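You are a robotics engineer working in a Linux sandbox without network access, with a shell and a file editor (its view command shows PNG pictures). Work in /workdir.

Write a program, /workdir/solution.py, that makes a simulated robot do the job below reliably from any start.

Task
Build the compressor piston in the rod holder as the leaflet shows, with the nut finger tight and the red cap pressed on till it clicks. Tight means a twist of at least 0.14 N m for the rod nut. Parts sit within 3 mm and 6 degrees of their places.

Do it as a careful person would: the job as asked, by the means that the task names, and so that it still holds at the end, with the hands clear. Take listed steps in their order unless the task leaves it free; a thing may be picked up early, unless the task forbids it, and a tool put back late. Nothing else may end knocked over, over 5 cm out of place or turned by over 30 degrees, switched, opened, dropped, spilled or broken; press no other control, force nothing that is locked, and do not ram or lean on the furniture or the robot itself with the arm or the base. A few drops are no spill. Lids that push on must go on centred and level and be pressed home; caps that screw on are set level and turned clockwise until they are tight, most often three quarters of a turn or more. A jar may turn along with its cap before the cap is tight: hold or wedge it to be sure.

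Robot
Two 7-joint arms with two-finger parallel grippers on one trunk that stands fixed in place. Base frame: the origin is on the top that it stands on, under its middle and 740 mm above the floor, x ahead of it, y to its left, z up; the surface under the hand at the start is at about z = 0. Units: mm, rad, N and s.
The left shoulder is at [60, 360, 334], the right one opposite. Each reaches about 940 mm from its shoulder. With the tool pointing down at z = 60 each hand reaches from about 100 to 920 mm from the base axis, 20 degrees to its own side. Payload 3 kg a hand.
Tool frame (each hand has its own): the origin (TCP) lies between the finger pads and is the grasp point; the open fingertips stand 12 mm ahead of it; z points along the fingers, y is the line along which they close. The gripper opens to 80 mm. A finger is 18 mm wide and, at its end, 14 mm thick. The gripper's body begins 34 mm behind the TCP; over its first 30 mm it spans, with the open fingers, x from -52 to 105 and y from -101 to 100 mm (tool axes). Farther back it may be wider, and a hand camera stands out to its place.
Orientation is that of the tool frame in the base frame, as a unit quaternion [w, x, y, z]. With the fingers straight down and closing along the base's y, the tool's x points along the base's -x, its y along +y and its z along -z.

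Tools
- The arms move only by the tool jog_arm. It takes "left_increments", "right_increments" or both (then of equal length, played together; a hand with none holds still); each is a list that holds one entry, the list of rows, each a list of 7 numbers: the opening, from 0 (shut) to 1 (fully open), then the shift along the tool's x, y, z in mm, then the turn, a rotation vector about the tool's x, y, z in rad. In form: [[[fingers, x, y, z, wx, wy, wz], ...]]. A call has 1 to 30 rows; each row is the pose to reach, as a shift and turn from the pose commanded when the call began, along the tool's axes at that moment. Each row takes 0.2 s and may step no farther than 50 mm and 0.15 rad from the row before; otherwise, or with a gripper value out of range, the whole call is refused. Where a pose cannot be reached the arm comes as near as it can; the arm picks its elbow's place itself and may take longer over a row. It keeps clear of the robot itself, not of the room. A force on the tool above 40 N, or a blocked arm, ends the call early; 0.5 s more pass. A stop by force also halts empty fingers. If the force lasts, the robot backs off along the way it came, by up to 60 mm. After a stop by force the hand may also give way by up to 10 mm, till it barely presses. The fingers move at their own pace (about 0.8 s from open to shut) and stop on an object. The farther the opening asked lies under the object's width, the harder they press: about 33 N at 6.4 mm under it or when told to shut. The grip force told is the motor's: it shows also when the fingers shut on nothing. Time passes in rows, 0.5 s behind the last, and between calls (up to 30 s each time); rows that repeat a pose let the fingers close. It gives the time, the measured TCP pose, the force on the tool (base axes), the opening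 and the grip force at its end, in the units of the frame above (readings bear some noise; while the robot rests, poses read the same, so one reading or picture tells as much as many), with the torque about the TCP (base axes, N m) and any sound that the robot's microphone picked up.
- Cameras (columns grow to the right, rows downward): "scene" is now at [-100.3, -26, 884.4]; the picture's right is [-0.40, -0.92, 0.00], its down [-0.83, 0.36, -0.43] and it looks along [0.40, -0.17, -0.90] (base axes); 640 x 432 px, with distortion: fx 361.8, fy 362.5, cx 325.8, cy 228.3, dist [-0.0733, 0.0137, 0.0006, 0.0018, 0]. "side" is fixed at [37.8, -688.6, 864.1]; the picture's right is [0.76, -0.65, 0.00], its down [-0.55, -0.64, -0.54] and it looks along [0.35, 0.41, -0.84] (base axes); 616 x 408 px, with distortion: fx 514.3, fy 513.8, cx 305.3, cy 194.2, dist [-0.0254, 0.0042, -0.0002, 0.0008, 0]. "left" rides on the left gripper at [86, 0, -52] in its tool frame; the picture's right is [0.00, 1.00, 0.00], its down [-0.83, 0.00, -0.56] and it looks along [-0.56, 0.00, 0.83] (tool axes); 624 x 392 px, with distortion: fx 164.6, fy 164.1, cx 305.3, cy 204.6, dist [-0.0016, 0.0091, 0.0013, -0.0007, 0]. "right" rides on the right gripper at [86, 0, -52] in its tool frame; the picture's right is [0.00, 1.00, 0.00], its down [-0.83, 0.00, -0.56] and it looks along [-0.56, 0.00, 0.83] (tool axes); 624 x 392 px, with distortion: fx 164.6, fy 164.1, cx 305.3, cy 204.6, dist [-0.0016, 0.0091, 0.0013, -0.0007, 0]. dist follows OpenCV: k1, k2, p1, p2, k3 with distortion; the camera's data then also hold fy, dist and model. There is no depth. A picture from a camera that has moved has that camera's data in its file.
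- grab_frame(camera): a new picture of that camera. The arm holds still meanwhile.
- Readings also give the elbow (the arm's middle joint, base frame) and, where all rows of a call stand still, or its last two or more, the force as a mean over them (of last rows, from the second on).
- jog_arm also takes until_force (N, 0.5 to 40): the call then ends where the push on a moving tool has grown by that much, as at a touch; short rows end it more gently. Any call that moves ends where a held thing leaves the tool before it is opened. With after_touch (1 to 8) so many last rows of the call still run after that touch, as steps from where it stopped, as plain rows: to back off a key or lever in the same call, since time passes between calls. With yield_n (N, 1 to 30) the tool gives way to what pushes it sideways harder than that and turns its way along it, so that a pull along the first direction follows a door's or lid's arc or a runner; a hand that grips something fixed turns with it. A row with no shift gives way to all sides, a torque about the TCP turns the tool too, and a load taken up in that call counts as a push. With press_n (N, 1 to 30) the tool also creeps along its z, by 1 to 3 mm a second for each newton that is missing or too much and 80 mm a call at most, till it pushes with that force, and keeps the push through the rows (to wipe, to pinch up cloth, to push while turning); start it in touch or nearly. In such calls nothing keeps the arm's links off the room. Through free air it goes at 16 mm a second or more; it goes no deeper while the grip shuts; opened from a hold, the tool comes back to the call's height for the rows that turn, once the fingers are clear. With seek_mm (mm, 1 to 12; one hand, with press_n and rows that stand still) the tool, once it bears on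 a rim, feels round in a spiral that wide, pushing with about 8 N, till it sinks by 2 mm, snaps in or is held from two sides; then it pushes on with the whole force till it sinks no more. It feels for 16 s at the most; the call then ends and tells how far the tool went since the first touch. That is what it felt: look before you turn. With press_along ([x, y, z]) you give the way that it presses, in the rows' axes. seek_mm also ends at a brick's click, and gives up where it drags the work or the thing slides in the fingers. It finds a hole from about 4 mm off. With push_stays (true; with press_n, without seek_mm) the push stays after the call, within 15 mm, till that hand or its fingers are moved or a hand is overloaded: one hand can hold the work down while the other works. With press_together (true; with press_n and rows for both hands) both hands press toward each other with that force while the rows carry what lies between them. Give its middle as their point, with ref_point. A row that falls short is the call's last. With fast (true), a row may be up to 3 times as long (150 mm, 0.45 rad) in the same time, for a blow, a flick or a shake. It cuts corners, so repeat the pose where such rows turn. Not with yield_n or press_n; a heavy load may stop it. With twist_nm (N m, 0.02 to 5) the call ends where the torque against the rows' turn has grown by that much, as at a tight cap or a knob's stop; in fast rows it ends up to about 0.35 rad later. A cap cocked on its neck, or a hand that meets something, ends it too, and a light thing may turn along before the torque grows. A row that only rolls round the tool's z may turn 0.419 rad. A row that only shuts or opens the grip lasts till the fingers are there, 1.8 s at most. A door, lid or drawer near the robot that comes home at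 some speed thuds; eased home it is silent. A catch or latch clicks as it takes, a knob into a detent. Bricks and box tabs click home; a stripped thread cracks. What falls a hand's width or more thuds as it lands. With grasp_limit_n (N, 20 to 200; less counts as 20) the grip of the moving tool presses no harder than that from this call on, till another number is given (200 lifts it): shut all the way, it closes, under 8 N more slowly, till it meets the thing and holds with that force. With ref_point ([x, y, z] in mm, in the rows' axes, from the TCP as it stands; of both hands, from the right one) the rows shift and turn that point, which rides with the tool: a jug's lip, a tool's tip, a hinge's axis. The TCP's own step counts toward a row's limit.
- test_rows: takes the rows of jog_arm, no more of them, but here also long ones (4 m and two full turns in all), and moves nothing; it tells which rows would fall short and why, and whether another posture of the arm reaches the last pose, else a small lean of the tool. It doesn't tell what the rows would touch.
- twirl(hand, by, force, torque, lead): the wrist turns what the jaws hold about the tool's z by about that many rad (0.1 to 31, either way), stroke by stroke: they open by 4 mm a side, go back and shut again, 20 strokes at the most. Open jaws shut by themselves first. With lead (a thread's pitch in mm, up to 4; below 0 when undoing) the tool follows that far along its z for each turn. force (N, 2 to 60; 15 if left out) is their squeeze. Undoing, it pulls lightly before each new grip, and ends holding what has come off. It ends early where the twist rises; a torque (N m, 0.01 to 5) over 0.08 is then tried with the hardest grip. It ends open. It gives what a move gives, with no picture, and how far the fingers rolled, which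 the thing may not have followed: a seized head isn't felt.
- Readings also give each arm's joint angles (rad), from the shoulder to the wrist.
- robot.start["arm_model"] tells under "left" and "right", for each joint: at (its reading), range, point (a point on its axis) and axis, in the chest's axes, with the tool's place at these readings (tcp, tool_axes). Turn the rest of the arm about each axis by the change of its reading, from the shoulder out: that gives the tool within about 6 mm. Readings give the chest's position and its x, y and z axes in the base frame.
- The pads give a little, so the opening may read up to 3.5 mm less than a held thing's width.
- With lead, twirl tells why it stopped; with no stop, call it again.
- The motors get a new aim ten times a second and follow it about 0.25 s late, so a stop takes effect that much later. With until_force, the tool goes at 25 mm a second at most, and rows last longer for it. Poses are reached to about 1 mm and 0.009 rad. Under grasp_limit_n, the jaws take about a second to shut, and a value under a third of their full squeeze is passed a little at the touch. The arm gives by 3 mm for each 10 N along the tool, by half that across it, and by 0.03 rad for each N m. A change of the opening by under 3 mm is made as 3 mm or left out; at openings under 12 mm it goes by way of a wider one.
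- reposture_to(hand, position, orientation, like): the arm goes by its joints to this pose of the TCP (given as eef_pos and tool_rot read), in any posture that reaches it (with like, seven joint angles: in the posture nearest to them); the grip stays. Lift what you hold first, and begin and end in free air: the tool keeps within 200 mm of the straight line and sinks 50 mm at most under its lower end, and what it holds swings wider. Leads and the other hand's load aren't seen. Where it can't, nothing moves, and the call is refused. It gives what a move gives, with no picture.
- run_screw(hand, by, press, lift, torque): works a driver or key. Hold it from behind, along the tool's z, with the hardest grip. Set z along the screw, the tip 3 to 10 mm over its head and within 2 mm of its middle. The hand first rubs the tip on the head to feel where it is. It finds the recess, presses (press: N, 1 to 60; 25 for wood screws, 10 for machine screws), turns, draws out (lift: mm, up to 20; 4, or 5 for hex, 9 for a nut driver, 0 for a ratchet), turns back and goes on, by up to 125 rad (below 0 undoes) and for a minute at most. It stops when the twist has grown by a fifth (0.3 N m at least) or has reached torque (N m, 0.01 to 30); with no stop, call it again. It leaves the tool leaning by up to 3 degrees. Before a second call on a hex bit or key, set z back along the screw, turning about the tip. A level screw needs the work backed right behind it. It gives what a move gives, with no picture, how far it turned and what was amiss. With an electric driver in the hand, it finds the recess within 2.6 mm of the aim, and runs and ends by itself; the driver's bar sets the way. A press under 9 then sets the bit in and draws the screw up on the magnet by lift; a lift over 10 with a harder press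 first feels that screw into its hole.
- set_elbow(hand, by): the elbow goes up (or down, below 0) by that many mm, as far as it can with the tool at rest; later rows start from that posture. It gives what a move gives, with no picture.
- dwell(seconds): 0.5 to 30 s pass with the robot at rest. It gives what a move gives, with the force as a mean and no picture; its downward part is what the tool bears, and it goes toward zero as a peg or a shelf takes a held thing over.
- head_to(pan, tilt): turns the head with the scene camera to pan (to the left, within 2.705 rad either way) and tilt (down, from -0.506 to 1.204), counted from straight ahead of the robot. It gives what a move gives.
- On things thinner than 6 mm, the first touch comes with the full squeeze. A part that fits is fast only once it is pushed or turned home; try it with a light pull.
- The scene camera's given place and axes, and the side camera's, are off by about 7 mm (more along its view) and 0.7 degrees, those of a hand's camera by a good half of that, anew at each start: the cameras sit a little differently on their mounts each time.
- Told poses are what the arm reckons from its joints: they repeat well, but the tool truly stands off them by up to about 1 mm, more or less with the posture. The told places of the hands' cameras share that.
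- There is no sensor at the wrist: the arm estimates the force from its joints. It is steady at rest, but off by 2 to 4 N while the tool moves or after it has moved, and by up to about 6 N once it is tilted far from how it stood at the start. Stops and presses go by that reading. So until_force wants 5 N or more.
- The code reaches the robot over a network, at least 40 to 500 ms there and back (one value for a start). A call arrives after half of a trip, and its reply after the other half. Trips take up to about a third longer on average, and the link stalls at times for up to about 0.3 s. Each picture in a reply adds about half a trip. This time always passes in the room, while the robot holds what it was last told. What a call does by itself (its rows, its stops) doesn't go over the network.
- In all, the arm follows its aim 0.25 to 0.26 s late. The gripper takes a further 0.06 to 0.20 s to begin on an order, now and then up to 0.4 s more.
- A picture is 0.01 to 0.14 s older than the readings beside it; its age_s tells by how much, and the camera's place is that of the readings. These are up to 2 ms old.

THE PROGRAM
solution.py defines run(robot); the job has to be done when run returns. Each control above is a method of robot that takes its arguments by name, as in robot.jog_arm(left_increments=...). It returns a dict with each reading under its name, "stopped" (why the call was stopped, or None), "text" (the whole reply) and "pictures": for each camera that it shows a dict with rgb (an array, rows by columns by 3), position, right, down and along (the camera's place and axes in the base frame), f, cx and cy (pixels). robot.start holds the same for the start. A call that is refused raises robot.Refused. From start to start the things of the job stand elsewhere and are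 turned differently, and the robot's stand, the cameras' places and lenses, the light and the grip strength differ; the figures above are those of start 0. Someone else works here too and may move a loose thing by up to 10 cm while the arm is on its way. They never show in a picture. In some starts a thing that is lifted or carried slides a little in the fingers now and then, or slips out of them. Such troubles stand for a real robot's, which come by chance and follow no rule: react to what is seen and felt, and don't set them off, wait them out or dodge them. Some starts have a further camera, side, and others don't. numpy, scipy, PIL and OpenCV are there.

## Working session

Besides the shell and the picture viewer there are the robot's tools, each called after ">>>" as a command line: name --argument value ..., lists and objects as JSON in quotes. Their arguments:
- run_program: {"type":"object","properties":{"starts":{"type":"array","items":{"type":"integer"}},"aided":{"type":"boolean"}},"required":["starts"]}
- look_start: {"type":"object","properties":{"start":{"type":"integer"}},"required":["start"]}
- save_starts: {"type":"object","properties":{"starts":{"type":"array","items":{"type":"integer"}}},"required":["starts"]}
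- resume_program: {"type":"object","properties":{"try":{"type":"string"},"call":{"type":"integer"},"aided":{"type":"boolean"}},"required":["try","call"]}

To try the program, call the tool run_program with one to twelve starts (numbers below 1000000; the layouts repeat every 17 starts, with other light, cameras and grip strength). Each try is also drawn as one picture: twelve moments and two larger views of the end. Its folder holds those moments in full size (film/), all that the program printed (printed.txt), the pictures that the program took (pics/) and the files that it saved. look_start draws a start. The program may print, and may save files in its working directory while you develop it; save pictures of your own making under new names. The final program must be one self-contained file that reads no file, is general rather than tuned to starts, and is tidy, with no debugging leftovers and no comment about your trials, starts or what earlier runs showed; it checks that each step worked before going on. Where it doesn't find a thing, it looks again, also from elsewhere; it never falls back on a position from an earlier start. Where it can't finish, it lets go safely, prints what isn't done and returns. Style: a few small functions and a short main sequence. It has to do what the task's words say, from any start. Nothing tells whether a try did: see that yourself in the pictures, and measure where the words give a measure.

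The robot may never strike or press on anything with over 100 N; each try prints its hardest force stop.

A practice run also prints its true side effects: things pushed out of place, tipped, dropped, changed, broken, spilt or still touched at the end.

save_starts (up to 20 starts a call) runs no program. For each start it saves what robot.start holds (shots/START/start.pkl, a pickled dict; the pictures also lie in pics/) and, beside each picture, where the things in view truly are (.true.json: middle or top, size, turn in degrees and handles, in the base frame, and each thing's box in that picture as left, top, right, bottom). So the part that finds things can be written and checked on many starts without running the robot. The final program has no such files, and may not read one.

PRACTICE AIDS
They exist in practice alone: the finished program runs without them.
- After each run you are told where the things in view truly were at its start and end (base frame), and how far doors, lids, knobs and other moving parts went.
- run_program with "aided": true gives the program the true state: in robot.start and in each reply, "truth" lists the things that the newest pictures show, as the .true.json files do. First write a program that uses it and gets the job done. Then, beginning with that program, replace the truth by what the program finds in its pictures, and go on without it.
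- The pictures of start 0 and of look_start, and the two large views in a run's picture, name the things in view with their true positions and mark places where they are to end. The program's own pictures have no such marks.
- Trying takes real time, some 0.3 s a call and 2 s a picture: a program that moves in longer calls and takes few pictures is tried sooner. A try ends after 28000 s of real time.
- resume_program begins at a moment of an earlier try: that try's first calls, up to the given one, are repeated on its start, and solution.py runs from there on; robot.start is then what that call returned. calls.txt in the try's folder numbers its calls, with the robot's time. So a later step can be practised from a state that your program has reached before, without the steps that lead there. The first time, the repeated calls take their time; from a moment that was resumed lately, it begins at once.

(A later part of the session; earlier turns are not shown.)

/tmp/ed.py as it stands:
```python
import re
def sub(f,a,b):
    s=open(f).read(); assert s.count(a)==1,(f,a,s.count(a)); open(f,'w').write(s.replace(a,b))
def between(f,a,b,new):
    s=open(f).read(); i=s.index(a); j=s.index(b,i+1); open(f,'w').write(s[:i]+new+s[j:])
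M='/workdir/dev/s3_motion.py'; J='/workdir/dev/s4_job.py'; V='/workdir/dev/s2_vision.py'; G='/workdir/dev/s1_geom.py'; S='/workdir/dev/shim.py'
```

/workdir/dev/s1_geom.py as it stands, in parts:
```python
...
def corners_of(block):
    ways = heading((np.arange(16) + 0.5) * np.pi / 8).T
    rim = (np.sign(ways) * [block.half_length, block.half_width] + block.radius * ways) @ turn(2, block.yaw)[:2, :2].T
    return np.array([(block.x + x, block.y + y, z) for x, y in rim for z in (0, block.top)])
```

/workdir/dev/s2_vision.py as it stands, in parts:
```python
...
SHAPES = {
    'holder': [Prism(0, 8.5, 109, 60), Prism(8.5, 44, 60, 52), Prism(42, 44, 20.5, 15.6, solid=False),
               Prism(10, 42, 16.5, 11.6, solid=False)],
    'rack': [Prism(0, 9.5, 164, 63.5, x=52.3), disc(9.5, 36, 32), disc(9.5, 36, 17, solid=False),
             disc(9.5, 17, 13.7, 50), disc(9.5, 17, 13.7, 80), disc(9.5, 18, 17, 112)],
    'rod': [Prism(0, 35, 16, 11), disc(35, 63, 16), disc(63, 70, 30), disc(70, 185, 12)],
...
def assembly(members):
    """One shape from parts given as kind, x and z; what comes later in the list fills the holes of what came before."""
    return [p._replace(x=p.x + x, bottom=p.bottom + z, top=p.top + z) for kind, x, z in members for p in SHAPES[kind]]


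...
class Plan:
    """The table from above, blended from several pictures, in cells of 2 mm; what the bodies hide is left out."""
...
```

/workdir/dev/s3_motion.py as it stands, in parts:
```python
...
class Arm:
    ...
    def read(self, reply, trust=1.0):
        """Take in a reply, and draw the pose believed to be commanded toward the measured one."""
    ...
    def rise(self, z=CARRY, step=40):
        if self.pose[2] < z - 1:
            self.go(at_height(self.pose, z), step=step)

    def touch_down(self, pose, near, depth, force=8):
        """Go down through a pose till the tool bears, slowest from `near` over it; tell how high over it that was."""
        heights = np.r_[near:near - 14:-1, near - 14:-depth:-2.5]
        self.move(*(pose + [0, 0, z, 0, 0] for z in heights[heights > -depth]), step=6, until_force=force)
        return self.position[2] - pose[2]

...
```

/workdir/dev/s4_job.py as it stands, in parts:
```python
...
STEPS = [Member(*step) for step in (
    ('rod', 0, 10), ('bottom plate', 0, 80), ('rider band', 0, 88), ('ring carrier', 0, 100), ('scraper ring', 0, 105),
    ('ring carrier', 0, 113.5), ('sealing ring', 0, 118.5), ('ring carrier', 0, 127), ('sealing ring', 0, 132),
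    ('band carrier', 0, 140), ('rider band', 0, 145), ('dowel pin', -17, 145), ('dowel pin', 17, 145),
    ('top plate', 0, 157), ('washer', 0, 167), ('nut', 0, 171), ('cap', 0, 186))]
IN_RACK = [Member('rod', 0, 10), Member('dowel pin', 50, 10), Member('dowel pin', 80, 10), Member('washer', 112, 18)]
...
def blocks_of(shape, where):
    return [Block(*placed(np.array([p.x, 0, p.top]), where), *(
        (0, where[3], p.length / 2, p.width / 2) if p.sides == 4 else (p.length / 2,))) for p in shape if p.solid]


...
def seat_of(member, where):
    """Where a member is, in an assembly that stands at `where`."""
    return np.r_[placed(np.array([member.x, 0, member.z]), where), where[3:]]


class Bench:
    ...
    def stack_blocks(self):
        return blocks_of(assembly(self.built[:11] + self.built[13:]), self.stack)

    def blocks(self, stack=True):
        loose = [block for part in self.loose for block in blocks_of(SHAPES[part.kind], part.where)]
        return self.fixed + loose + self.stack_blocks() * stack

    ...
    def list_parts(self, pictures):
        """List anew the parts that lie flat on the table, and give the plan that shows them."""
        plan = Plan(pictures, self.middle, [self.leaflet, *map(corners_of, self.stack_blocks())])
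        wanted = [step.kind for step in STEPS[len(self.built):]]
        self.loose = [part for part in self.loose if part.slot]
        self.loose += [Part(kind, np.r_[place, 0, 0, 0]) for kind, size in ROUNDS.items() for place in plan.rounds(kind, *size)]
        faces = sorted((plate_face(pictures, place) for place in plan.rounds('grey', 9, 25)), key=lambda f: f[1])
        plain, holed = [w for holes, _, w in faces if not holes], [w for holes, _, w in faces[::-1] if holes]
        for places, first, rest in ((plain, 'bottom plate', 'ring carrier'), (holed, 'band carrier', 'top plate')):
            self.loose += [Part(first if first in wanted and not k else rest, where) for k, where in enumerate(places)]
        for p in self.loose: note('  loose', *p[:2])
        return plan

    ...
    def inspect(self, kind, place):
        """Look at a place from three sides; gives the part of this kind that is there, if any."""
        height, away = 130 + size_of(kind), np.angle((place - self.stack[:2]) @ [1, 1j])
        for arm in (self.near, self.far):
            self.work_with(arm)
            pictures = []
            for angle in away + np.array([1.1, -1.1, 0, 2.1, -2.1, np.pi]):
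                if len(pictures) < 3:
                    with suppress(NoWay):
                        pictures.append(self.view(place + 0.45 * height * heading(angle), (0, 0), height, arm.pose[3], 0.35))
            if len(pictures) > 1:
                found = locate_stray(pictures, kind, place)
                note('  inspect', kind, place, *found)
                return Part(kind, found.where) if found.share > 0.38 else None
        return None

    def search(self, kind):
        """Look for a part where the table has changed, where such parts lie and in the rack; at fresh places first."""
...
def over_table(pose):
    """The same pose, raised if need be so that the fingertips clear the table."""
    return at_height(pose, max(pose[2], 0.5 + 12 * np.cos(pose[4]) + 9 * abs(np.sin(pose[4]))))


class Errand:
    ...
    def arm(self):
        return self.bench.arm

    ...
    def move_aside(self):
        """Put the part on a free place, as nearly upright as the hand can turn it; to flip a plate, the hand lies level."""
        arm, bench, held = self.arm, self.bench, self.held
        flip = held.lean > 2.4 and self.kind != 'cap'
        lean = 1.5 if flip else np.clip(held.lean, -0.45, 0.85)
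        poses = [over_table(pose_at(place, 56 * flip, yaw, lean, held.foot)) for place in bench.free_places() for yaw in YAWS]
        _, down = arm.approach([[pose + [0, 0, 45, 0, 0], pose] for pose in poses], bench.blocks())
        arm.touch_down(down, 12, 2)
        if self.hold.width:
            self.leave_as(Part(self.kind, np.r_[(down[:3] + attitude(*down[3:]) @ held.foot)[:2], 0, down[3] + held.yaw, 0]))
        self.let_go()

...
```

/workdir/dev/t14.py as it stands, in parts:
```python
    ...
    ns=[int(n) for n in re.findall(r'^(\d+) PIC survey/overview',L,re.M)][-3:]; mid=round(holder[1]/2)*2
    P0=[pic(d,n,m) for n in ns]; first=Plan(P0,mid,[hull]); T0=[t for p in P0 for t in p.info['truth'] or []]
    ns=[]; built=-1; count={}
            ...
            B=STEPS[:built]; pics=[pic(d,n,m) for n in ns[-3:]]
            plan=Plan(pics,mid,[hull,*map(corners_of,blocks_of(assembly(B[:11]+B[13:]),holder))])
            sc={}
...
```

```bash
cd /workdir; python - <<'EOF'
exec(open('/tmp/ed.py').read())
sub(J,'''        plan = Plan(pictures, self.middle, [self.leaflet, *map(corners_of, self.stack_blocks())])
        wanted = [step.kind for step in STEPS[len(self.built):]]
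        self.loose = [part for part in self.loose if part.slot]
''','''        self.loose = [part for part in self.loose if part.slot]
        tall = [corners_of(block) for block in self.blocks()[2:] if block.top > 30]
        plan, wanted = Plan(pictures, self.middle, [self.leaflet, *tall]), [step.kind for step in STEPS[len(self.built):]]
''')
sub(J,"max(pose[2], 0.5 + 12 * np.cos","max(pose[2], 1 + 12 * np.cos")
sub(J,'''        arm.touch_down(down, 12, 2)
''','''        arm.touch_down(down, 12, 2)
        arm.rise(arm.pose[2] + 1.5)
''')
s=open('dev/t14.py').read()
s=s.replace("first=Plan(P0,mid,[hull]);","rk=eval('['+re.sub(r'\\] ([\\d.-]+) ([\\d.-]+) ?',r'],\\1,\\2,',re.search(r'^rack (.*)',L,re.M).group(1))+']'); rack=np.array(rk[0] if rk[2]>rk[5] else rk[3]); fx=blocks_of(SHAPES['holder'],holder)+blocks_of(SHAPES['rack'],rack); tall=lambda B:[corners_of(b) for b in fx+B if b.top>30]; first=Plan(P0,mid,[hull,*tall(blocks_of(SHAPES['rod'],seat_of(IN_RACK[0],rack)))]);")
s=s.replace("*map(corners_of,blocks_of(assembly(B[:11]+B[13:]),holder))","*tall(blocks_of(assembly(B[:11]+B[13:]),holder))")
open('dev/t14.py','w').write(s)
EOF
dev/py dev/t14.py 036 037 039 > /tmp/a.txt & MIN=0.3 dev/py dev/t8.py all 036 037 039 | cut -c1-170; wait; cat /tmp/a.txt
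```

```text
036_start111 bottom plate [130] [318.  80.] was 0.49 now 0.54 [318.15  80.26   0.     5.47   0.  ] err [-0.85 -0.74  0.  ] 0
036_start111 bottom plate [173] [340.  82.] was 0.47 now 0.53 [340.15  82.54   0.     5.17   0.  ] err [-0.85 -0.46  0.  ] 0
036_start111 bottom plate [214] [536. 476.] was 0.31 now 0.31 [522.86 473.88   0.     2.67   0.  ] err [182.86 391.88   0.  ] 0
036_start111 bottom plate [290] [206. 396.] was 0.36 now 0.24 [210.94 395.61  20.     1.75   3.14] err [-129.06  312.61    0.  ] 0
036_start111 bottom plate [384] [342. 434.] was 0.30 now 0.30 [330.15 431.55  20.     1.7    3.14] err [-10.85 348.55   0.  ] 0
036_start112 rod [93] [386. 346.] was 0.45 now 0.44 [431.51 339.49  59.92   3.04   1.9 ] err [ 6.46 -1.37  1.  ] 105
036_start112 rod [141] [ 444. -122.] was 0.63 now 0.63 [ 494.02 -150.52   22.17    2.63    1.67] err [ 0.96 -0.08  0.1 ] 95
036_start112 bottom plate [467] [346. 376.] was 0.53 now 0.53 [348.67 371.37   0.     3.     0.  ] err [ 0.67 -0.63  0.  ] 0
036_start112 rider band [526] [236.  38.] was 0.63 now 0.63 [238.67  37.51   6.43   3.54   0.23] err [ 0.4  -0.02  0.27] 14
036_start112 rider band [569] [ 380. -102.] was 0.73 now 0.73 [380.77 -99.33   0.     0.06   0.  ] err [ 0.77 -0.33  0.  ] 0
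036_start112 sealing ring [694] [186. 264.] was 0.66 now 0.66 [184.86 262.76   0.     2.58   0.  ] err [ 0.86 -0.24  0.  ] 0
036_start112 dowel pin [886] [402. 244.] was 0.49 now 0.49 [401.57 235.64   2.9    0.94   1.57] err [ 0.61 -1.14 -0.1 ] 90
036_start112 dowel pin [928] [494. 274.] was 0.39 now 0.39 [486.61 278.98   0.45   5.61   0.42] err [82.86 31.41  6.77] 90
036_start112 dowel pin [1087] [502. 304.] was 0.34 now 0.34 [493.85 297.75   0.28   1.01   0.36] err [88.78 55.8   6.82] 90
036_start113 dowel pin [396] [530. 252.] was 0.51 now 0.51 [535.8  255.27  12.07   3.34   1.57] err [ 2.8   1.25 -0.93] 90
036_start113 dowel pin [580] [568. 234.] was 0.31 now 0.31 [569.36 233.56   6.4    1.46   0.66] err [ 47.07 -12.22   1.46] 90
036_start114 bottom plate [129] [240. -70.] was 0.52 now 0.52 [238.72 -71.22   0.     2.39   0.  ] err [-1.28 -0.22  0.  ] 0
036_start114 dowel pin [413] [388. 284.] was 0.45 now 0.45 [398.65 297.26   2.9    4.16   1.57] err [ 0.33  1.56 -0.1 ] 90
036_start114 dowel pin [461] [446. 366.] was 0.34 now 0.34 [438.97 364.27   0.29   0.44   0.36] err [  8.26 -29.18 -11.18] 0
036_start114 dowel pin [530] [298. 490.] was 0.30 now 0.30 [292.8  508.16   2.51   5.7    1.26] err [-92.08 215.85   2.67] 90
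036_start114 dowel pin [610] [418. 548.] was 0.53 now 0.53 [421.64 559.88   2.9    4.45   1.57] err [ 0.02  1.03 -0.1 ] 90
036_start114 nut [743] [412. 226.] was 0.48 now 0.48 [412.67 225.17   0.     5.06   0.  ] err [-0.33  0.17  0.  ] 0
037_start111 band carrier [326] [364. 300.] was 0.58 now 0.58 [362.48 309.37   0.     5.16   0.  ] err [-0.52  0.37 -0.5 ] 0
037_start111 dowel pin [411] [534. 474.] was 0.31 now 0.31 [535.01 481.28   4.66   5.6    0.6 ] err [32.48 49.62 -7.94] 0
037_start111 dowel pin [506] [368. 338.] was 0.47 now 0.47 [376.61 331.78   2.9    2.45   1.57] err [-0.27  0.25 -0.1 ] 90
037_start111 dowel pin [557] [358. 344.] was 0.45 now 0.45 [367.06 338.14   2.9    2.43   1.57] err [-0.65 -0.19 -0.1 ] 90
037_start111 dowel pin [634] [504. 398.] was 0.32 now 0.32 [499.86 395.44  -0.07   1.79   0.25] err None None
037_start111 dowel pin [646] [512. 430.] was 0.38 now 0.38 [508.94 422.91   0.22   1.96   0.34] err None None
037_start111 dowel pin [698] [378. -98.] was 0.47 now 0.47 [369.52 -94.94   2.9    5.76   1.57] err [-0.63 -0.02 -0.1 ] 90
037_start111 nut [822] [442. 162.] was 0.50 now 0.50 [438.11 162.86   9.5    6.02   1.57] err [-1.09  0.3  -0.5 ] 90
037_start112 ring carrier [211] [524. 350.] was 0.31 now 0.31 [528.3  358.67  43.18   2.99   1.81] err [161.82 139.69 -65.4 ] 0
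037_start112 ring carrier [223] [422. 462.] was 0.41 now 0.41 [431.28 446.94   0.     1.1    0.  ] err [198.28 111.94  -0.25] 0
037_start112 ring carrier [276] [280. 516.] was 0.35 now 0.35 [277.78 530.35  13.5    4.93   3.14] err [108.78  25.35  -0.25] 0
037_start112 ring carrier [309] [172. 504.] was 0.58 now 0.58 [169.64 503.69   0.     3.57   0.  ] err [ 0.64 -1.31 -0.25] 0
037_start112 rider band [463] [ 236. -110.] was 0.64 now 0.64 [ 251.2  -103.77    0.      5.37    0.  ] err [ 0.2  -0.77  0.  ] 0
037_start112 dowel pin [544] [494. 292.] was 0.49 now 0.49 [498.81 286.32  11.89   2.46   1.51] err [ 0.87 -1.3  -0.53] 90
037_start112 dowel pin [757] [380. -78.] was 0.33 now 0.33 [374.9  -77.6    6.82   3.61   0.72] err [-34.13  26.38   1.48] 90
037_start112 dowel pin [824] [398. -96.] was 0.44 now 0.44 [ 413.66 -103.18    8.28    3.48    1.32] err [ 1.34  0.55 -2.16] 90
037_start113 rider band [141] [226. -94.] was 0.69 now 0.69 [224.67 -77.39   0.     3.94   0.  ] err [1.67 0.61 0.  ] 0
037_start113 dowel pin [443] [466. 256.] was 0.65 now 0.65 [465.94 256.87  -0.8    3.48   0.  ] err [ 0.94  0.87 -1.6 ] 0
037_start113 dowel pin [569] [360. 170.] was 0.33 now 0.33 [353.23 180.62   1.03   5.69   0.62] err [  -2.89  -58.69 -146.66] 0
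037_start113 nut [707] [326. 156.] was 0.51 now 0.51 [324.87 154.92   0.     1.79   0.  ] err [ 1.87 -0.08  0.  ] 0
037_start113 cap [783] [342. 154.] was 0.65 now 0.65 [342.21 153.84  14.     3.62   3.14] err None None
037_start113 cap [824] [ 282. -112.] was 0.53 now 0.53 [ 287.19 -106.57    9.5     3.95    1.57] err None None
037_start113 cap [865] [ 290. -110.] was 0.77 now 0.77 [ 290.32 -109.27    0.      6.26    0.  ] err None None
037_start114 bottom plate [127] [430. 442.] was 0.31 now 0.31 [420.96 437.47   7.39   1.89   0.28] err [162.09 181.06   7.  ] 0
037_start114 bottom plate [178] [276. 250.] was 0.54 now 0.54 [257.67 259.57   0.     1.18   0.  ] err [-0.33  0.57  0.  ] 0
037_start114 sealing ring [357] [174. 198.] was 0.58 now 0.58 [172.21 200.36   0.     3.45   0.  ] err [-0.79  0.36  0.  ] 0
037_start114 sealing ring [456] [326. 128.] was 0.55 now 0.55 [325.33 125.43   0.     5.63   0.  ] err [-0.67  0.43  0.  ] 0
037_start114 cap [671] [324. 122.] was 0.74 now 0.74 [322.94 121.67   0.     3.86   0.  ] err [-1.06  0.67  0.  ] 0
039_start121 rider band [143] [238. -22.] was 0.71 now 0.71 [239.92 -18.52   0.     4.21   0.  ] err [-1.08  0.48  0.  ] 0
039_start122 dowel pin [347] [600. 348.] was 0.40 now 0.40 [612.23 354.7    6.2    2.71   1.31] err [ 49.26  62.81 -12.2 ] 0
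039_start122 dowel pin [386] [478. 202.] was 0.50 now 0.50 [481.   191.58   2.9    1.73   1.57] err [ 0.37 -0.35 -0.1 ] 90
039_start122 dowel pin [435] [418. -98.] was 0.46 now 0.46 [408.41 -99.54   2.9   -0.     1.57] err [-0.39  0.43 -0.1 ] 90
039_start122 dowel pin [524] [550. 268.] was 0.34 now 0.34 [538.75 271.25   0.12   5.77   0.31] err [ 181.47   32.72 -146.16] 0
039_start126 ring carrier [192] [186. 366.] was 0.62 now 0.61 [186.11 365.51   0.     4.4    0.  ] err [-0.89 -0.49 -0.25] 0
039_start126 ring carrier [362] [170. 270.] was 0.57 now 0.57 [168.4  270.15   0.     3.22   0.  ] err [-0.6  -0.85 -0.25] 0
039_start126 ring carrier [412] [178. 482.] was 0.58 now 0.58 [176.9  481.54   0.     4.77   0.  ] err [-1.1  -1.46 -0.25] 0
039_start126 ring carrier [449] [220. 524.] was 0.58 now 0.58 [219.54 524.74   0.     0.24   0.  ] err [-0.46 -1.26 -0.25] 0
039_start126 ring carrier [736] [414. 472.] was 0.56 now 0.56 [413.86 466.96   3.79   6.08   0.  ] err [ 53.86 246.96 -96.46] 0
039_start126 ring carrier [1084] [164. 270.] was 0.59 now 0.59 [168.5  270.39   0.     6.07   0.  ] err [-0.5  -0.61 -0.25] 0
036_start111 bottom plate **0.55(318,80) 0.19(182,216) 0.14(204,398) 0.06(538,500)
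036_start111 bottom plate **0.57(340,82) 0.11(678,256) 0.03(524,448)
036_start112 rod **0.13(386,346)
036_start112 rod **0.17(444,-122) 0.05(234,332)
036_start112 bottom plate **0.42(346,376) 0.09(222,314) 0.06(554,498) 0.05(422,462) 0.03(552,282)
036_start112 rider band **0.36(236,38)
036_start112 rider band **0.26(380,-102)
036_start112 sealing ring **0.26(186,264) 0.05(364,264) 0.04(554,494)
036_start112 dowel pin **0.48(402,242) 0.25(496,274) 0.25(502,304) 0.23(632,154) 0.16(282,504) 0.15(634,372)
036_start112 dowel pin **0.51(402,244) 0.09(494,274) 0.07(502,306) 0.06(486,248) 0.05(482,328) 0.04(360,178)
036_start113 dowel pin **0.42(530,252) 0.32(544,294) 0.17(568,234) 0.08(378,164)
036_start113 dowel pin 0.44(544,294) **0.34(530,252) 0.33(554,264) 0.31(678,242) 0.16(296,496) 0.10(394,230)
036_start114 bottom plate **0.58(240,-70) 0.07(176,246) 0.05(192,412) 0.04(204,526) 0.03(320,498)
036_start114 dowel pin **0.38(388,284) 0.19(448,366) 0.19(392,216) 0.18(456,336) 0.18(436,410) 0.16(678,264)
036_start114 dowel pin **0.29(392,286) 0.16(446,366) 0.13(436,408) 0.03(360,176)
036_start114 dowel pin **0.31(390,286) 0.16(328,500) 0.15(436,400) 0.12(298,490) 0.11(458,346) 0.07(432,462)
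036_start114 dowel pin 0.33(436,402) **0.27(418,548) 0.23(446,368) 0.20(678,266) 0.18(458,334) 0.15(392,212)
036_start114 washer 0.26(436,400) 0.13(446,368)
036_start114 nut **0.69(412,226) 0.05(458,338)
036_start114 nut **0.70(412,226) 0.05(458,338)
037_start111 band carrier **0.42(364,300) 0.05(540,498)
037_start111 dowel pin 0.49(678,256) 0.16(362,276) **0.16(368,338) 0.15(394,232) 0.14(504,400) 0.10(532,446)
037_start111 dowel pin **0.21(368,338) 0.17(512,430) 0.13(504,398) 0.12(544,502) 0.07(360,262)
037_start111 dowel pin 0.22(540,500) **0.17(358,344) 0.11(512,428) 0.09(504,398) 0.05(360,172) 0.05(342,444)
037_start111 nut **0.38(442,162) 0.05(496,370)
037_start111 nut **0.34(442,162) 0.06(494,368)
037_start112 ring carrier 0.05(422,462) 0.05(552,502)
037_start112 ring carrier 0.06(628,160) 0.05(280,516) 0.05(634,364)
037_start112 rider band **0.16(236,-110)
037_start112 dowel pin **0.41(494,292) 0.16(554,514) 0.09(554,268) 0.09(554,304) 0.03(396,246)
037_start112 dowel pin **0.36(494,292) 0.18(634,160) 0.18(634,374) 0.16(286,504) 0.13(392,234) 0.12(388,272)
037_start113 rider band **0.07(226,-94) =0.03(338,-110)
037_start113 dowel pin 0.41(678,240) 0.34(544,296) 0.16(396,234) **0.12(466,256) 0.10(298,500) 0.07(544,354)
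037_start113 dowel pin 0.19(542,292) 0.07(362,264)
037_start113 dowel pin 0.24(552,316) 0.21(566,232) 0.04(362,170)
037_start113 washer 0.35(678,240) 0.25(544,294) 0.18(396,234) 0.11(382,278)
037_start113 nut **0.69(326,156) 0.06(564,230)
037_start113 cap 0.57(342,154)
037_start113 cap 0.64(282,-112)
037_start114 bottom plate 0.08(176,248) 0.06(190,414) =0.04(276,250) 0.03(432,462) 0.03(322,500)
037_start114 sealing ring **0.32(174,198) 0.06(376,262)
037_start114 sealing ring **0.34(326,128)
037_start114 cap 
039_start121 rider band **0.27(238,-22)
039_start122 dowel pin 0.46(602,362) **0.33(478,202) 0.23(448,514) 0.20(480,514) 0.19(552,268) 0.09(584,312)
039_start122 dowel pin 0.28(604,360) **0.28(478,202) 0.15(394,234) 0.14(378,278) 0.12(550,268) 0.09(678,248)
039_start122 dowel pin 0.30(604,360) 0.24(550,268) **0.24(420,-100) 0.19(394,234) 0.14(564,296) 0.11(678,246)
039_start122 dowel pin **0.25(418,-98) 0.16(550,268) 0.15(562,296) 0.06(390,150) 0.04(360,262)
039_start126 ring carrier 0.27(546,492) 0.25(550,272) 0.13(416,470) =0.12(186,366) 0.09(548,116)
039_start126 ring carrier 0.28(628,356) 0.25(626,154) 0.04(390,220)
039_start126 ring carrier 
039_start126 ring carrier 0.28(628,352) 0.25(628,154)
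039_start126 ring carrier 
```

```bash
cd /workdir; python - <<'EOF'
exec(open('/tmp/ed.py').read())
sub(J,"found.share > 0.38","found.share > 0.42")
EOF
dev/py dev/plan.py 7 1 & dev/py dev/plan.py 12 14; wait; dev/mk
```

```text
12 cal 1.2 1.3 F3.5 0.2 0.5 0.2 1.4 0.2 1.3 0.1 0.5 0.2 2.3 2.4 0.4 1.7 1.1 3.0 homes 4
7 cal 1.2 1.3 0.6 0.1 2.9 0.2 1.3 0.5 1.3 0.1 0.2 0.1 2.1 2.5 0.3 1.8 1.1 2.7 homes 3
1 cal 1.2 1.3 3.2 0.1 0.6 0.2 0.5 0.3 0.7 0.1 0.3 0.2 1.9 2.1 0.4 1.7 1.2 ? homes 2
14 cal 0.8 1.1 0.7 0.5 0.2 1.0 0.4 0.4 1.5 1.6 0.3 0.8 1.9 2.0 0.3 1.7 F1.5 ? homes 8
1298 solution.py
```

>>> run_program --starts '[127,128,129,130,131,132,133,134,135,143]' --aided true

```text
start 127: the program ran to its end; ended at 1334 s after 650 calls; force stops 0; side effects: none; picture: runs/040_start127/film.png
truly, at the start (base frame, mm): piston rod middle [474.0, 389.0, 103.0], turned -96.0 degrees; bottom plate middle [257.0, 240.0, 10.0], turned -112.0 degrees; rider band middle [151.0, -23.0, 6.0], turned -105.0 degrees; ring carrier middle [178.0, 219.0, 7.0], turned -93.0 degrees; scraper ring middle [368.0, -7.0, 4.0], turned -109.0 degrees; ring carrier middle [222.0, 389.0, 7.0], turned -112.0 degrees; sealing ring middle [180.0, 107.0, 4.0], turned -98.0 degrees; sealing ring middle [260.0, 23.0, 4.0], turned -67.0 degrees; band carrier middle [319.0, 382.0, 9.0], turned -64.0 degrees; rider band middle [259.0, -103.0, 6.0], turned -67.0 degrees; dowel pin middle [470.0, 339.0, 21.0], turned -96.0 degrees; dowel pin middle [467.0, 309.0, 21.0], turned -96.0 degrees; top plate middle [390.0, 506.0, 5.0], turned -59.0 degrees; rod washer middle [464.0, 277.0, 20.0], turned -96.0 degrees; rod nut middle [260.0, 116.0, 6.0], turned -118.0 degrees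; thread cap middle [326.0, 72.0, 7.0], turned -59.0 degrees
truly, at the end (base frame, mm): piston rod middle [360.0, 220.0, 103.0], turned -91.0 degrees; bottom plate middle [360.0, 220.0, 90.0], turned -24.0 degrees; rider band middle [360.0, 220.0, 94.0], turned -92.0 degrees; ring carrier middle [360.0, 220.0, 107.0], turned -67.0 degrees; scraper ring middle [360.0, 220.0, 109.0], turned -37.0 degrees; ring carrier middle [360.0, 220.0, 120.0], turned -159.0 degrees; sealing ring middle [360.0, 220.0, 136.0], turned 163.0 degrees; sealing ring middle [360.0, 220.0, 122.0], turned 21.0 degrees; band carrier middle [360.0, 220.0, 149.0], turned -92.0 degrees; rider band middle [360.0, 220.0, 151.0], turned -56.0 degrees; dowel pin middle [360.0, 204.0, 155.0], turned -52.0 degrees; dowel pin middle [360.0, 237.0, 155.0], turned 79.0 degrees; top plate middle [360.0, 220.0, 162.0], turned -90.0 degrees; rod washer middle [360.0, 220.0, 169.0], turned -160.0 degrees; rod nut middle [360.0, 220.0, 177.0], turned -43.0 degrees; thread cap middle [360.0, 220.0, 193.0], turned -44.0 degrees
sealing ring: the arm stopped: stopped in row 9 (left hand): the held thing left the tool; the commanded pose is now the measured one
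ring carrier: the arm stopped: stopped in row 5 (left hand): the held thing left the tool; the commanded pose is now the measured one
nut: the arm stopped: stopped in row 5 (left hand): the held thing left the tool; the commanded pose is now the measured one
The piston is built.
robot time 1334.0 calls 650 cpu 88

start 128: the program ran to its end; ended at 1219 s after 545 calls; force stops 0; side effects: none; picture: runs/040_start128/film.png
truly, at the start (base frame, mm): piston rod middle [520.0, 476.0, 103.0], turned -105.0 degrees; bottom plate middle [278.0, 261.0, 10.0], turned -96.0 degrees; rider band middle [257.0, -71.0, 6.0], turned -63.0 degrees; ring carrier middle [177.0, 213.0, 7.0], turned -91.0 degrees; scraper ring middle [361.0, 0.0, 4.0], turned -109.0 degrees; ring carrier middle [210.0, 396.0, 7.0], turned -83.0 degrees; sealing ring middle [206.0, 131.0, 4.0], turned -70.0 degrees; ring carrier middle [150.0, 504.0, 7.0], turned -64.0 degrees; sealing ring middle [210.0, 39.0, 4.0], turned -117.0 degrees; band carrier middle [362.0, 334.0, 9.0], turned -64.0 degrees; rider band middle [404.0, -102.0, 6.0], turned -100.0 degrees; dowel pin middle [507.0, 428.0, 21.0], turned -105.0 degrees; dowel pin middle [499.0, 399.0, 21.0], turned -105.0 degrees; top plate middle [331.0, 431.0, 5.0], turned -73.0 degrees; rod washer middle [491.0, 368.0, 20.0], turned -105.0 degrees; rod nut middle [407.0, 132.0, 6.0], turned -66.0 degrees
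truly, at the end (base frame, mm): piston rod middle [360.0, 220.0, 103.0], turned -90.0 degrees; bottom plate middle [360.0, 220.0, 90.0], turned -60.0 degrees; rider band middle [360.0, 220.0, 94.0], turned -31.0 degrees; ring carrier middle [360.0, 220.0, 107.0], turned -90.0 degrees; scraper ring middle [360.0, 220.0, 109.0], turned -47.0 degrees; ring carrier middle [360.0, 220.0, 120.0], turned -113.0 degrees; sealing ring middle [360.0, 220.0, 122.0], turned -38.0 degrees; ring carrier middle [360.0, 220.0, 133.0], turned -138.0 degrees; sealing ring middle [360.0, 221.0, 136.0], turned -86.0 degrees; band carrier middle [360.0, 220.0, 149.0], turned -89.0 degrees; rider band middle [360.0, 220.0, 151.0], turned -9.0 degrees; dowel pin middle [360.0, 203.0, 155.0], turned 59.0 degrees; top plate middle [360.0, 220.0, 162.0], turned -89.0 degrees; rod washer middle [359.0, 220.0, 169.0], turned -150.0 degrees; rod nut middle [360.0, 220.0, 177.0], turned -8.0 degrees; thread cap middle [360.0, 220.0, 193.0], turned -45.0 degrees
band carrier: the hand met something on its way down
The piston is built.
robot time 1218.9 calls 545 cpu 64

start 129: the program ran to its end; ended at 1096 s after 482 calls; force stops 0; side effects: none; picture: runs/040_start129/film.png
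truly, at the start (base frame, mm): piston rod middle [504.0, 354.0, 103.0], turned -99.0 degrees; bottom plate middle [356.0, 344.0, 10.0], turned -64.0 degrees; rider band middle [146.0, -23.0, 6.0], turned -124.0 degrees; ring carrier middle [233.0, 335.0, 7.0], turned -71.0 degrees; scraper ring middle [335.0, 39.0, 4.0], turned -80.0 degrees; ring carrier middle [261.0, 429.0, 7.0], turned -85.0 degrees; sealing ring middle [248.0, 219.0, 4.0], turned -78.0 degrees; ring carrier middle [169.0, 505.0, 7.0], turned -67.0 degrees; sealing ring middle [256.0, 46.0, 4.0], turned -97.0 degrees; band carrier middle [431.0, 448.0, 9.0], turned -69.0 degrees; rider band middle [258.0, -102.0, 6.0], turned -74.0 degrees; dowel pin middle [496.0, 305.0, 21.0], turned -99.0 degrees; dowel pin middle [491.0, 275.0, 21.0], turned -99.0 degrees; top plate middle [277.0, 530.0, 5.0], turned -68.0 degrees; rod washer middle [486.0, 244.0, 20.0], turned -99.0 degrees; rod nut middle [249.0, 109.0, 6.0], turned -79.0 degrees
truly, at the end (base frame, mm): piston rod middle [360.0, 220.0, 103.0], turned -89.0 degrees; bottom plate middle [360.0, 220.0, 90.0], turned -109.0 degrees; rider band middle [360.0, 220.0, 94.0], turned -109.0 degrees; ring carrier middle [360.0, 220.0, 120.0], turned -101.0 degrees; scraper ring middle [360.0, 220.0, 109.0], turned -79.0 degrees; ring carrier middle [360.0, 220.0, 107.0], turned -115.0 degrees; sealing ring middle [361.0, 220.0, 122.0], turned 12.0 degrees; ring carrier middle [360.0, 220.0, 133.0], turned -142.0 degrees; sealing ring middle [360.0, 220.0, 136.0], turned -67.0 degrees; band carrier middle [360.0, 220.0, 149.0], turned -87.0 degrees; rider band middle [360.0, 220.0, 151.0], turned -46.0 degrees; dowel pin middle [361.0,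 203.0, 155.0], turned 145.0 degrees; dowel pin middle [359.0, 236.0, 155.0], turned -82.0 degrees; top plate middle [360.0, 220.0, 162.0], turned -88.0 degrees; rod washer middle [360.0, 220.0, 169.0], turned -141.0 degrees; rod nut middle [360.0, 220.0, 177.0], turned -72.0 degrees
The piston is built.
robot time 1095.4 calls 482 cpu 42

start 130: the program ran to its end; ended at 1190 s after 552 calls; force stops 0; side effects: none; picture: runs/040_start130/film.png
truly, at the start (base frame, mm): piston rod middle [518.0, 338.0, 103.0], turned -70.0 degrees; bottom plate middle [270.0, 205.0, 10.0], turned -103.0 degrees; rider band middle [220.0, -76.0, 6.0], turned -74.0 degrees; ring carrier middle [190.0, 221.0, 7.0], turned -85.0 degrees; scraper ring middle [378.0, -17.0, 4.0], turned -56.0 degrees; ring carrier middle [261.0, 422.0, 7.0], turned -124.0 degrees; sealing ring middle [182.0, 119.0, 4.0], turned -97.0 degrees; ring carrier middle [369.0, 427.0, 7.0], turned -56.0 degrees; sealing ring middle [241.0, 19.0, 4.0], turned -111.0 degrees; band carrier middle [400.0, 343.0, 9.0], turned -93.0 degrees; rider band middle [355.0, -126.0, 6.0], turned -95.0 degrees; top plate middle [277.0, 520.0, 5.0], turned -56.0 degrees; rod washer middle [555.0, 233.0, 20.0], turned -70.0 degrees; rod nut middle [301.0, 116.0, 6.0], turned -76.0 degrees; thread cap middle [353.0, 122.0, 7.0], turned -110.0 degrees; leaflet middle [571.0, -89.0, 133.0], turned -99.0 degrees
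truly, at the end (base frame, mm): piston rod middle [360.0, 220.0, 103.0], turned -90.0 degrees; bottom plate middle [360.0, 220.0, 90.0], turned 2.0 degrees; rider band middle [360.0, 220.0, 94.0], turned -43.0 degrees; ring carrier middle [360.0, 220.0, 133.0], turned -39.0 degrees; scraper ring middle [360.0, 220.0, 109.0], turned 34.0 degrees; ring carrier middle [360.0, 220.0, 120.0], turned -154.0 degrees; sealing ring middle [360.0, 221.0, 122.0], turned -82.0 degrees; ring carrier middle [360.0, 220.0, 107.0], turned -115.0 degrees; sealing ring middle [359.0, 220.0, 136.0], turned -81.0 degrees; band carrier middle [360.0, 220.0, 149.0], turned -89.0 degrees; rider band middle [359.0, 220.0, 151.0], turned -3.0 degrees; dowel pin middle [359.0, 237.0, 155.0], turned -145.0 degrees; dowel pin middle [360.0, 204.0, 155.0], turned 108.0 degrees; top plate middle [360.0, 220.0, 162.0], turned -89.0 degrees; rod washer middle [359.0, 220.0, 169.0], turned -143.0 degrees; rod nut middle [360.0, 220.0, 177.0], turned 34.0 degrees
nut: the arm stopped: stopped in row 4 (left hand): the held thing left the tool; the commanded pose is now the measured one
The piston is built.
robot time 1189.6 calls 552 cpu 54

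start 131: the program ran to its end; ended at 1158 s after 571 calls; force stops 0; side effects: none; picture: runs/040_start131/film.png
truly, at the start (base frame, mm): piston rod middle [416.0, 442.0, 103.0], turned -69.0 degrees; bottom plate middle [258.0, 259.0, 10.0], turned -64.0 degrees; rider band middle [150.0, -8.0, 6.0], turned -97.0 degrees; ring carrier middle [170.0, 260.0, 7.0], turned -77.0 degrees; scraper ring middle [381.0, -2.0, 4.0], turned -130.0 degrees; ring carrier middle [185.0, 430.0, 7.0], turned -104.0 degrees; sealing ring middle [225.0, 135.0, 4.0], turned -92.0 degrees; ring carrier middle [217.0, 531.0, 7.0], turned -83.0 degrees; sealing ring middle [255.0, 9.0, 4.0], turned -87.0 degrees; band carrier middle [318.0, 375.0, 9.0], turned -79.0 degrees; rider band middle [341.0, -111.0, 6.0], turned -106.0 degrees; dowel pin middle [434.0, 395.0, 21.0], turned -69.0 degrees; dowel pin middle [445.0, 367.0, 21.0], turned -69.0 degrees; top plate middle [314.0, 493.0, 5.0], turned -63.0 degrees; rod washer middle [457.0, 337.0, 20.0], turned -69.0 degrees; rod nut middle [469.0, 231.0, 6.0], turned -64.0 degrees
truly, at the end (base frame, mm): piston rod middle [360.0, 220.0, 103.0], turned -91.0 degrees; bottom plate middle [360.0, 220.0, 90.0], turned -81.0 degrees; rider band middle [360.0, 220.0, 94.0], turned -68.0 degrees; ring carrier middle [360.0, 220.0, 120.0], turned -63.0 degrees; scraper ring middle [361.0, 220.0, 109.0], turned -41.0 degrees; ring carrier middle [360.0, 220.0, 133.0], turned -132.0 degrees; sealing ring middle [360.0, 220.0, 122.0], turned -34.0 degrees; ring carrier middle [360.0, 220.0, 107.0], turned -129.0 degrees; sealing ring middle [360.0, 220.0, 136.0], turned -59.0 degrees; band carrier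 middle [360.0, 220.0, 149.0], turned -91.0 degrees; rider band middle [360.0, 220.0, 151.0], turned -60.0 degrees; dowel pin middle [360.0, 203.0, 155.0], turned 144.0 degrees; dowel pin middle [361.0, 236.0, 156.0], turned -126.0 degrees; top plate middle [360.0, 220.0, 162.0], turned -91.0 degrees; rod washer middle [360.0, 220.0, 169.0], turned -64.0 degrees; rod nut middle [360.0, 220.0, 177.0], turned -116.0 degrees
bottom plate: it is not where it was
The piston is built.
robot time 1158.4 calls 571 cpu 56

start 132: the program ran to its end; ended at 1218 s after 505 calls; force stops 0; side effects: none; picture: runs/040_start132/film.png
truly, at the start (base frame, mm): piston rod middle [453.0, 444.0, 103.0], turned -86.0 degrees; bottom plate middle [313.0, 344.0, 10.0], turned -90.0 degrees; rider band middle [148.0, -66.0, 6.0], turned -52.0 degrees; ring carrier middle [265.0, 200.0, 7.0], turned -119.0 degrees; scraper ring middle [359.0, -6.0, 4.0], turned -86.0 degrees; ring carrier middle [204.0, 337.0, 7.0], turned -72.0 degrees; sealing ring middle [165.0, 234.0, 4.0], turned -92.0 degrees; ring carrier middle [208.0, 452.0, 7.0], turned -74.0 degrees; sealing ring middle [198.0, 109.0, 4.0], turned -75.0 degrees; band carrier middle [351.0, 429.0, 9.0], turned -96.0 degrees; rider band middle [274.0, -114.0, 6.0], turned -104.0 degrees; dowel pin middle [456.0, 394.0, 21.0], turned -86.0 degrees; dowel pin middle [458.0, 364.0, 21.0], turned -86.0 degrees; top plate middle [231.0, 538.0, 5.0], turned -123.0 degrees; rod washer middle [460.0, 332.0, 20.0], turned -86.0 degrees; rod nut middle [336.0, 85.0, 6.0], turned -53.0 degrees
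truly, at the end (base frame, mm): piston rod middle [360.0, 220.0, 103.0], turned -89.0 degrees; bottom plate middle [360.0, 220.0, 90.0], turned -135.0 degrees; rider band middle [359.0, 220.0, 151.0], turned -7.0 degrees; ring carrier middle [360.0, 220.0, 107.0], turned -44.0 degrees; scraper ring middle [359.0, 220.0, 109.0], turned -11.0 degrees; ring carrier middle [360.0, 220.0, 120.0], turned -102.0 degrees; sealing ring middle [359.0, 220.0, 136.0], turned -61.0 degrees; ring carrier middle [360.0, 220.0, 133.0], turned -120.0 degrees; sealing ring middle [359.0, 220.0, 122.0], turned -30.0 degrees; band carrier middle [360.0, 220.0, 149.0], turned 92.0 degrees; rider band middle [359.0, 220.0, 94.0], turned -89.0 degrees; dowel pin middle [360.0, 203.0, 155.0], turned 80.0 degrees; dowel pin middle [359.0, 237.0, 155.0], turned -130.0 degrees; top plate middle [360.0, 220.0, 162.0], turned 92.0 degrees; rod washer middle [359.0, 220.0, 169.0], turned -144.0 degrees; rod nut middle [360.0, 220.0, 177.0], turned -30.0 degrees
top plate: the arm stopped: stopped in row 4 (left hand): the held thing left the tool; the commanded pose is now the measured one
The piston is built.
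robot time 1217.8 calls 505 cpu 49

start 133: the program ran to its end; ended at 1184 s after 539 calls; force stops 0; side effects: none; picture: runs/040_start133/film.png
truly, at the start (base frame, mm): piston rod middle [488.0, 76.0, 103.0], turned -94.0 degrees; bottom plate middle [231.0, -169.0, 10.0], turned -68.0 degrees; rider band middle [222.0, -479.0, 6.0], turned -120.0 degrees; ring carrier middle [243.0, -68.0, 7.0], turned -101.0 degrees; scraper ring middle [397.0, -393.0, 4.0], turned -106.0 degrees; ring carrier middle [136.0, -66.0, 7.0], turned -80.0 degrees; sealing ring middle [192.0, -260.0, 4.0], turned -71.0 degrees; ring carrier middle [212.0, 50.0, 7.0], turned -59.0 degrees; sealing ring middle [300.0, -370.0, 4.0], turned -69.0 degrees; band carrier middle [338.0, 9.0, 9.0], turned -60.0 degrees; rider band middle [396.0, -490.0, 6.0], turned -99.0 degrees; dowel pin middle [485.0, 26.0, 21.0], turned -94.0 degrees; dowel pin middle [483.0, -4.0, 21.0], turned -94.0 degrees; top plate middle [306.0, 146.0, 5.0], turned -109.0 degrees; rod washer middle [481.0, -36.0, 20.0], turned -94.0 degrees; rod nut middle [294.0, -225.0, 6.0], turned -84.0 degrees
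truly, at the end (base frame, mm): piston rod middle [360.0, -180.0, 103.0], turned -90.0 degrees; bottom plate middle [360.0, -180.0, 90.0], turned -114.0 degrees; rider band middle [360.0, -180.0, 151.0], turned -45.0 degrees; ring carrier middle [360.0, -180.0, 107.0], turned -132.0 degrees; scraper ring middle [360.0, -180.0, 109.0], turned -17.0 degrees; ring carrier middle [360.0, -180.0, 120.0], turned -81.0 degrees; sealing ring middle [359.0, -180.0, 136.0], turned -86.0 degrees; ring carrier middle [360.0, -180.0, 133.0], turned -75.0 degrees; sealing ring middle [360.0, -180.0, 122.0], turned -69.0 degrees; band carrier middle [360.0, -180.0, 149.0], turned -89.0 degrees; rider band middle [360.0, -180.0, 94.0], turned 111.0 degrees; dowel pin middle [360.0, -196.0, 155.0], turned -49.0 degrees; dowel pin middle [360.0, -163.0, 155.0], turned 114.0 degrees; top plate middle [360.0, -180.0, 162.0], turned 91.0 degrees; rod washer middle [360.0, -180.0, 169.0], turned -117.0 degrees; rod nut middle [360.0, -180.0, 177.0], turned -135.0 degrees
The piston is built.
robot time 1183.7 calls 539 cpu 51

start 134: the program ran to its end; ended at 1097 s after 486 calls; force stops 0; side effects: none; picture: runs/040_start134/film.png
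truly, at the start (base frame, mm): piston rod middle [494.0, 346.0, 103.0], turned -85.0 degrees; bottom plate middle [401.0, 328.0, 10.0], turned -80.0 degrees; rider band middle [164.0, -68.0, 6.0], turned -117.0 degrees; ring carrier middle [212.0, 251.0, 7.0], turned -61.0 degrees; scraper ring middle [430.0, -3.0, 4.0], turned -65.0 degrees; ring carrier middle [238.0, 412.0, 7.0], turned -54.0 degrees; sealing ring middle [205.0, 160.0, 4.0], turned -75.0 degrees; ring carrier middle [222.0, 556.0, 7.0], turned -85.0 degrees; sealing ring middle [176.0, 36.0, 4.0], turned -107.0 degrees; band carrier middle [431.0, 452.0, 9.0], turned -122.0 degrees; rider band middle [274.0, -97.0, 6.0], turned -98.0 degrees; dowel pin middle [499.0, 296.0, 21.0], turned -85.0 degrees; dowel pin middle [502.0, 266.0, 21.0], turned -85.0 degrees; top plate middle [338.0, 511.0, 5.0], turned -118.0 degrees; rod washer middle [505.0, 234.0, 20.0], turned -85.0 degrees; rod nut middle [363.0, 75.0, 6.0], turned -99.0 degrees
truly, at the end (base frame, mm): piston rod middle [360.0, 220.0, 103.0], turned -90.0 degrees; bottom plate middle [360.0, 220.0, 90.0], turned 159.0 degrees; rider band middle [360.0, 220.0, 151.0], turned -87.0 degrees; ring carrier middle [360.0, 220.0, 120.0], turned -1.0 degrees; scraper ring middle [360.0, 220.0, 109.0], turned 40.0 degrees; ring carrier middle [360.0, 220.0, 133.0], turned -84.0 degrees; sealing ring middle [360.0, 220.0, 122.0], turned -30.0 degrees; ring carrier middle [360.0, 220.0, 107.0], turned -160.0 degrees; sealing ring middle [360.0, 220.0, 136.0], turned -63.0 degrees; band carrier middle [360.0, 220.0, 149.0], turned -90.0 degrees; rider band middle [360.0, 220.0, 94.0], turned -84.0 degrees; dowel pin middle [360.0, 204.0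, 156.0], turned 124.0 degrees; top plate middle [360.0, 220.0, 162.0], turned 91.0 degrees; rod washer middle [360.0, 220.0, 169.0], turned -144.0 degrees; rod nut middle [360.0, 220.0, 177.0], turned -127.0 degrees; thread cap middle [360.0, 220.0, 193.0], turned 8.0 degrees
The piston is built.
robot time 1097.2 calls 486 cpu 44

start 135: the program ran to its end; ended at 1147 s after 558 calls; force stops 0; side effects: none; picture: runs/040_start135/film.png
truly, at the start (base frame, mm): piston rod middle [513.0, 340.0, 103.0], turned -99.0 degrees; bottom plate middle [368.0, 343.0, 10.0], turned -70.0 degrees; rider band middle [145.0, -30.0, 6.0], turned -65.0 degrees; ring carrier middle [226.0, 244.0, 7.0], turned -105.0 degrees; scraper ring middle [389.0, 12.0, 4.0], turned -97.0 degrees; ring carrier middle [276.0, 393.0, 7.0], turned -121.0 degrees; sealing ring middle [263.0, 97.0, 4.0], turned -61.0 degrees; ring carrier middle [118.0, 463.0, 7.0], turned -93.0 degrees; sealing ring middle [176.0, 92.0, 4.0], turned -85.0 degrees; band carrier middle [405.0, 427.0, 9.0], turned -97.0 degrees; rider band middle [337.0, -96.0, 6.0], turned -107.0 degrees; dowel pin middle [505.0, 290.0, 21.0], turned -99.0 degrees; dowel pin middle [501.0, 261.0, 21.0], turned -99.0 degrees; top plate middle [330.0, 538.0, 5.0], turned -80.0 degrees; rod washer middle [495.0, 229.0, 20.0], turned -99.0 degrees; rod nut middle [305.0, 167.0, 6.0], turned -79.0 degrees
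truly, at the end (base frame, mm): piston rod middle [360.0, 220.0, 103.0], turned -91.0 degrees; bottom plate middle [360.0, 220.0, 90.0], turned 139.0 degrees; rider band middle [360.0, 220.0, 151.0], turned -40.0 degrees; ring carrier middle [360.0, 220.0, 107.0], turned -31.0 degrees; scraper ring middle [360.0, 220.0, 109.0], turned -8.0 degrees; ring carrier middle [360.0, 220.0, 120.0], turned -157.0 degrees; sealing ring middle [360.0, 221.0, 122.0], turned -33.0 degrees; ring carrier middle [360.0, 220.0, 133.0], turned -139.0 degrees; sealing ring middle [360.0, 220.0, 136.0], turned -41.0 degrees; band carrier middle [360.0, 220.0, 149.0], turned -92.0 degrees; rider band middle [360.0, 220.0, 94.0], turned -48.0 degrees; dowel pin middle [360.0, 204.0, 155.0], turned 125.0 degrees; dowel pin middle [360.0, 237.0, 156.0], turned -84.0 degrees; top plate middle [360.0, 220.0, 162.0], turned -90.0 degrees; rod washer middle [359.0, 220.0, 169.0], turned -166.0 degrees; rod nut middle [360.0, 220.0, 177.0], turned 9.0 degrees
bottom plate: it is not where it was
ring carrier: the arm stopped: stopped in row 6 (left hand): the held thing left the tool; the commanded pose is now the measured one
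The piston is built.
robot time 1147.1 calls 558 cpu 65

start 143: the program ran to its end; ended at 1333 s after 680 calls; force stops 0; side effects: none; picture: runs/040_start143/film.png
truly, at the start (base frame, mm): piston rod middle [490.0, 357.0, 103.0], turned -108.0 degrees; bottom plate middle [347.0, 352.0, 10.0], turned -89.0 degrees; rider band middle [200.0, -101.0, 6.0], turned -67.0 degrees; ring carrier middle [169.0, 271.0, 7.0], turned -53.0 degrees; scraper ring middle [366.0, 12.0, 4.0], turned -85.0 degrees; ring carrier middle [187.0, 366.0, 7.0], turned -128.0 degrees; sealing ring middle [183.0, 170.0, 4.0], turned -60.0 degrees; ring carrier middle [178.0, 483.0, 7.0], turned -108.0 degrees; sealing ring middle [271.0, 18.0, 4.0], turned -86.0 degrees; band carrier middle [415.0, 469.0, 9.0], turned -77.0 degrees; rider band middle [329.0, -85.0, 6.0], turned -96.0 degrees; dowel pin middle [474.0, 309.0, 21.0], turned -108.0 degrees; dowel pin middle [465.0, 281.0, 21.0], turned -108.0 degrees; top plate middle [343.0, 561.0, 5.0], turned -93.0 degrees; rod washer middle [455.0, 250.0, 20.0], turned -108.0 degrees; rod nut middle [268.0, 156.0, 6.0], turned -55.0 degrees
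truly, at the end (base frame, mm): piston rod middle [360.0, 220.0, 103.0], turned -89.0 degrees; bottom plate middle [360.0, 220.0, 90.0], turned -115.0 degrees; rider band middle [360.0, 220.0, 151.0], turned -55.0 degrees; ring carrier middle [360.0, 220.0, 107.0], turned -38.0 degrees; scraper ring middle [359.0, 220.0, 109.0], turned 5.0 degrees; ring carrier middle [360.0, 220.0, 120.0], turned -115.0 degrees; sealing ring middle [360.0, 220.0, 122.0], turned -31.0 degrees; ring carrier middle [360.0, 220.0, 133.0], turned -173.0 degrees; sealing ring middle [360.0, 220.0, 136.0], turned -80.0 degrees; band carrier middle [360.0, 220.0, 149.0], turned -94.0 degrees; rider band middle [360.0, 220.0, 94.0], turned -11.0 degrees; dowel pin middle [359.0, 203.0, 155.0], turned -68.0 degrees; dowel pin middle [361.0, 236.0, 155.0], turned -82.0 degrees; top plate middle [360.0, 220.0, 162.0], turned -92.0 degrees; rod washer middle [360.0, 220.0, 169.0], turned 173.0 degrees; rod nut middle [360.0, 220.0, 177.0], turned -24.0 degrees
bottom plate: the arm stopped: stopped in row 6 (left hand): the held thing left the tool; the commanded pose is now the measured one
bottom plate: the arm stopped: stopped in row 6 (left hand): the held thing left the tool; the commanded pose is now the measured one
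rider band: it is not where it was
ring carrier: the arm stopped: stopped in row 6 (left hand): the held thing left the tool; the commanded pose is now the measured one
sealing ring: the arm stopped: stopped in row 4 (left hand): the held thing left the tool; the commanded pose is now the measured one
The piston is built.
robot time 1332.8 calls 680 cpu 110
```

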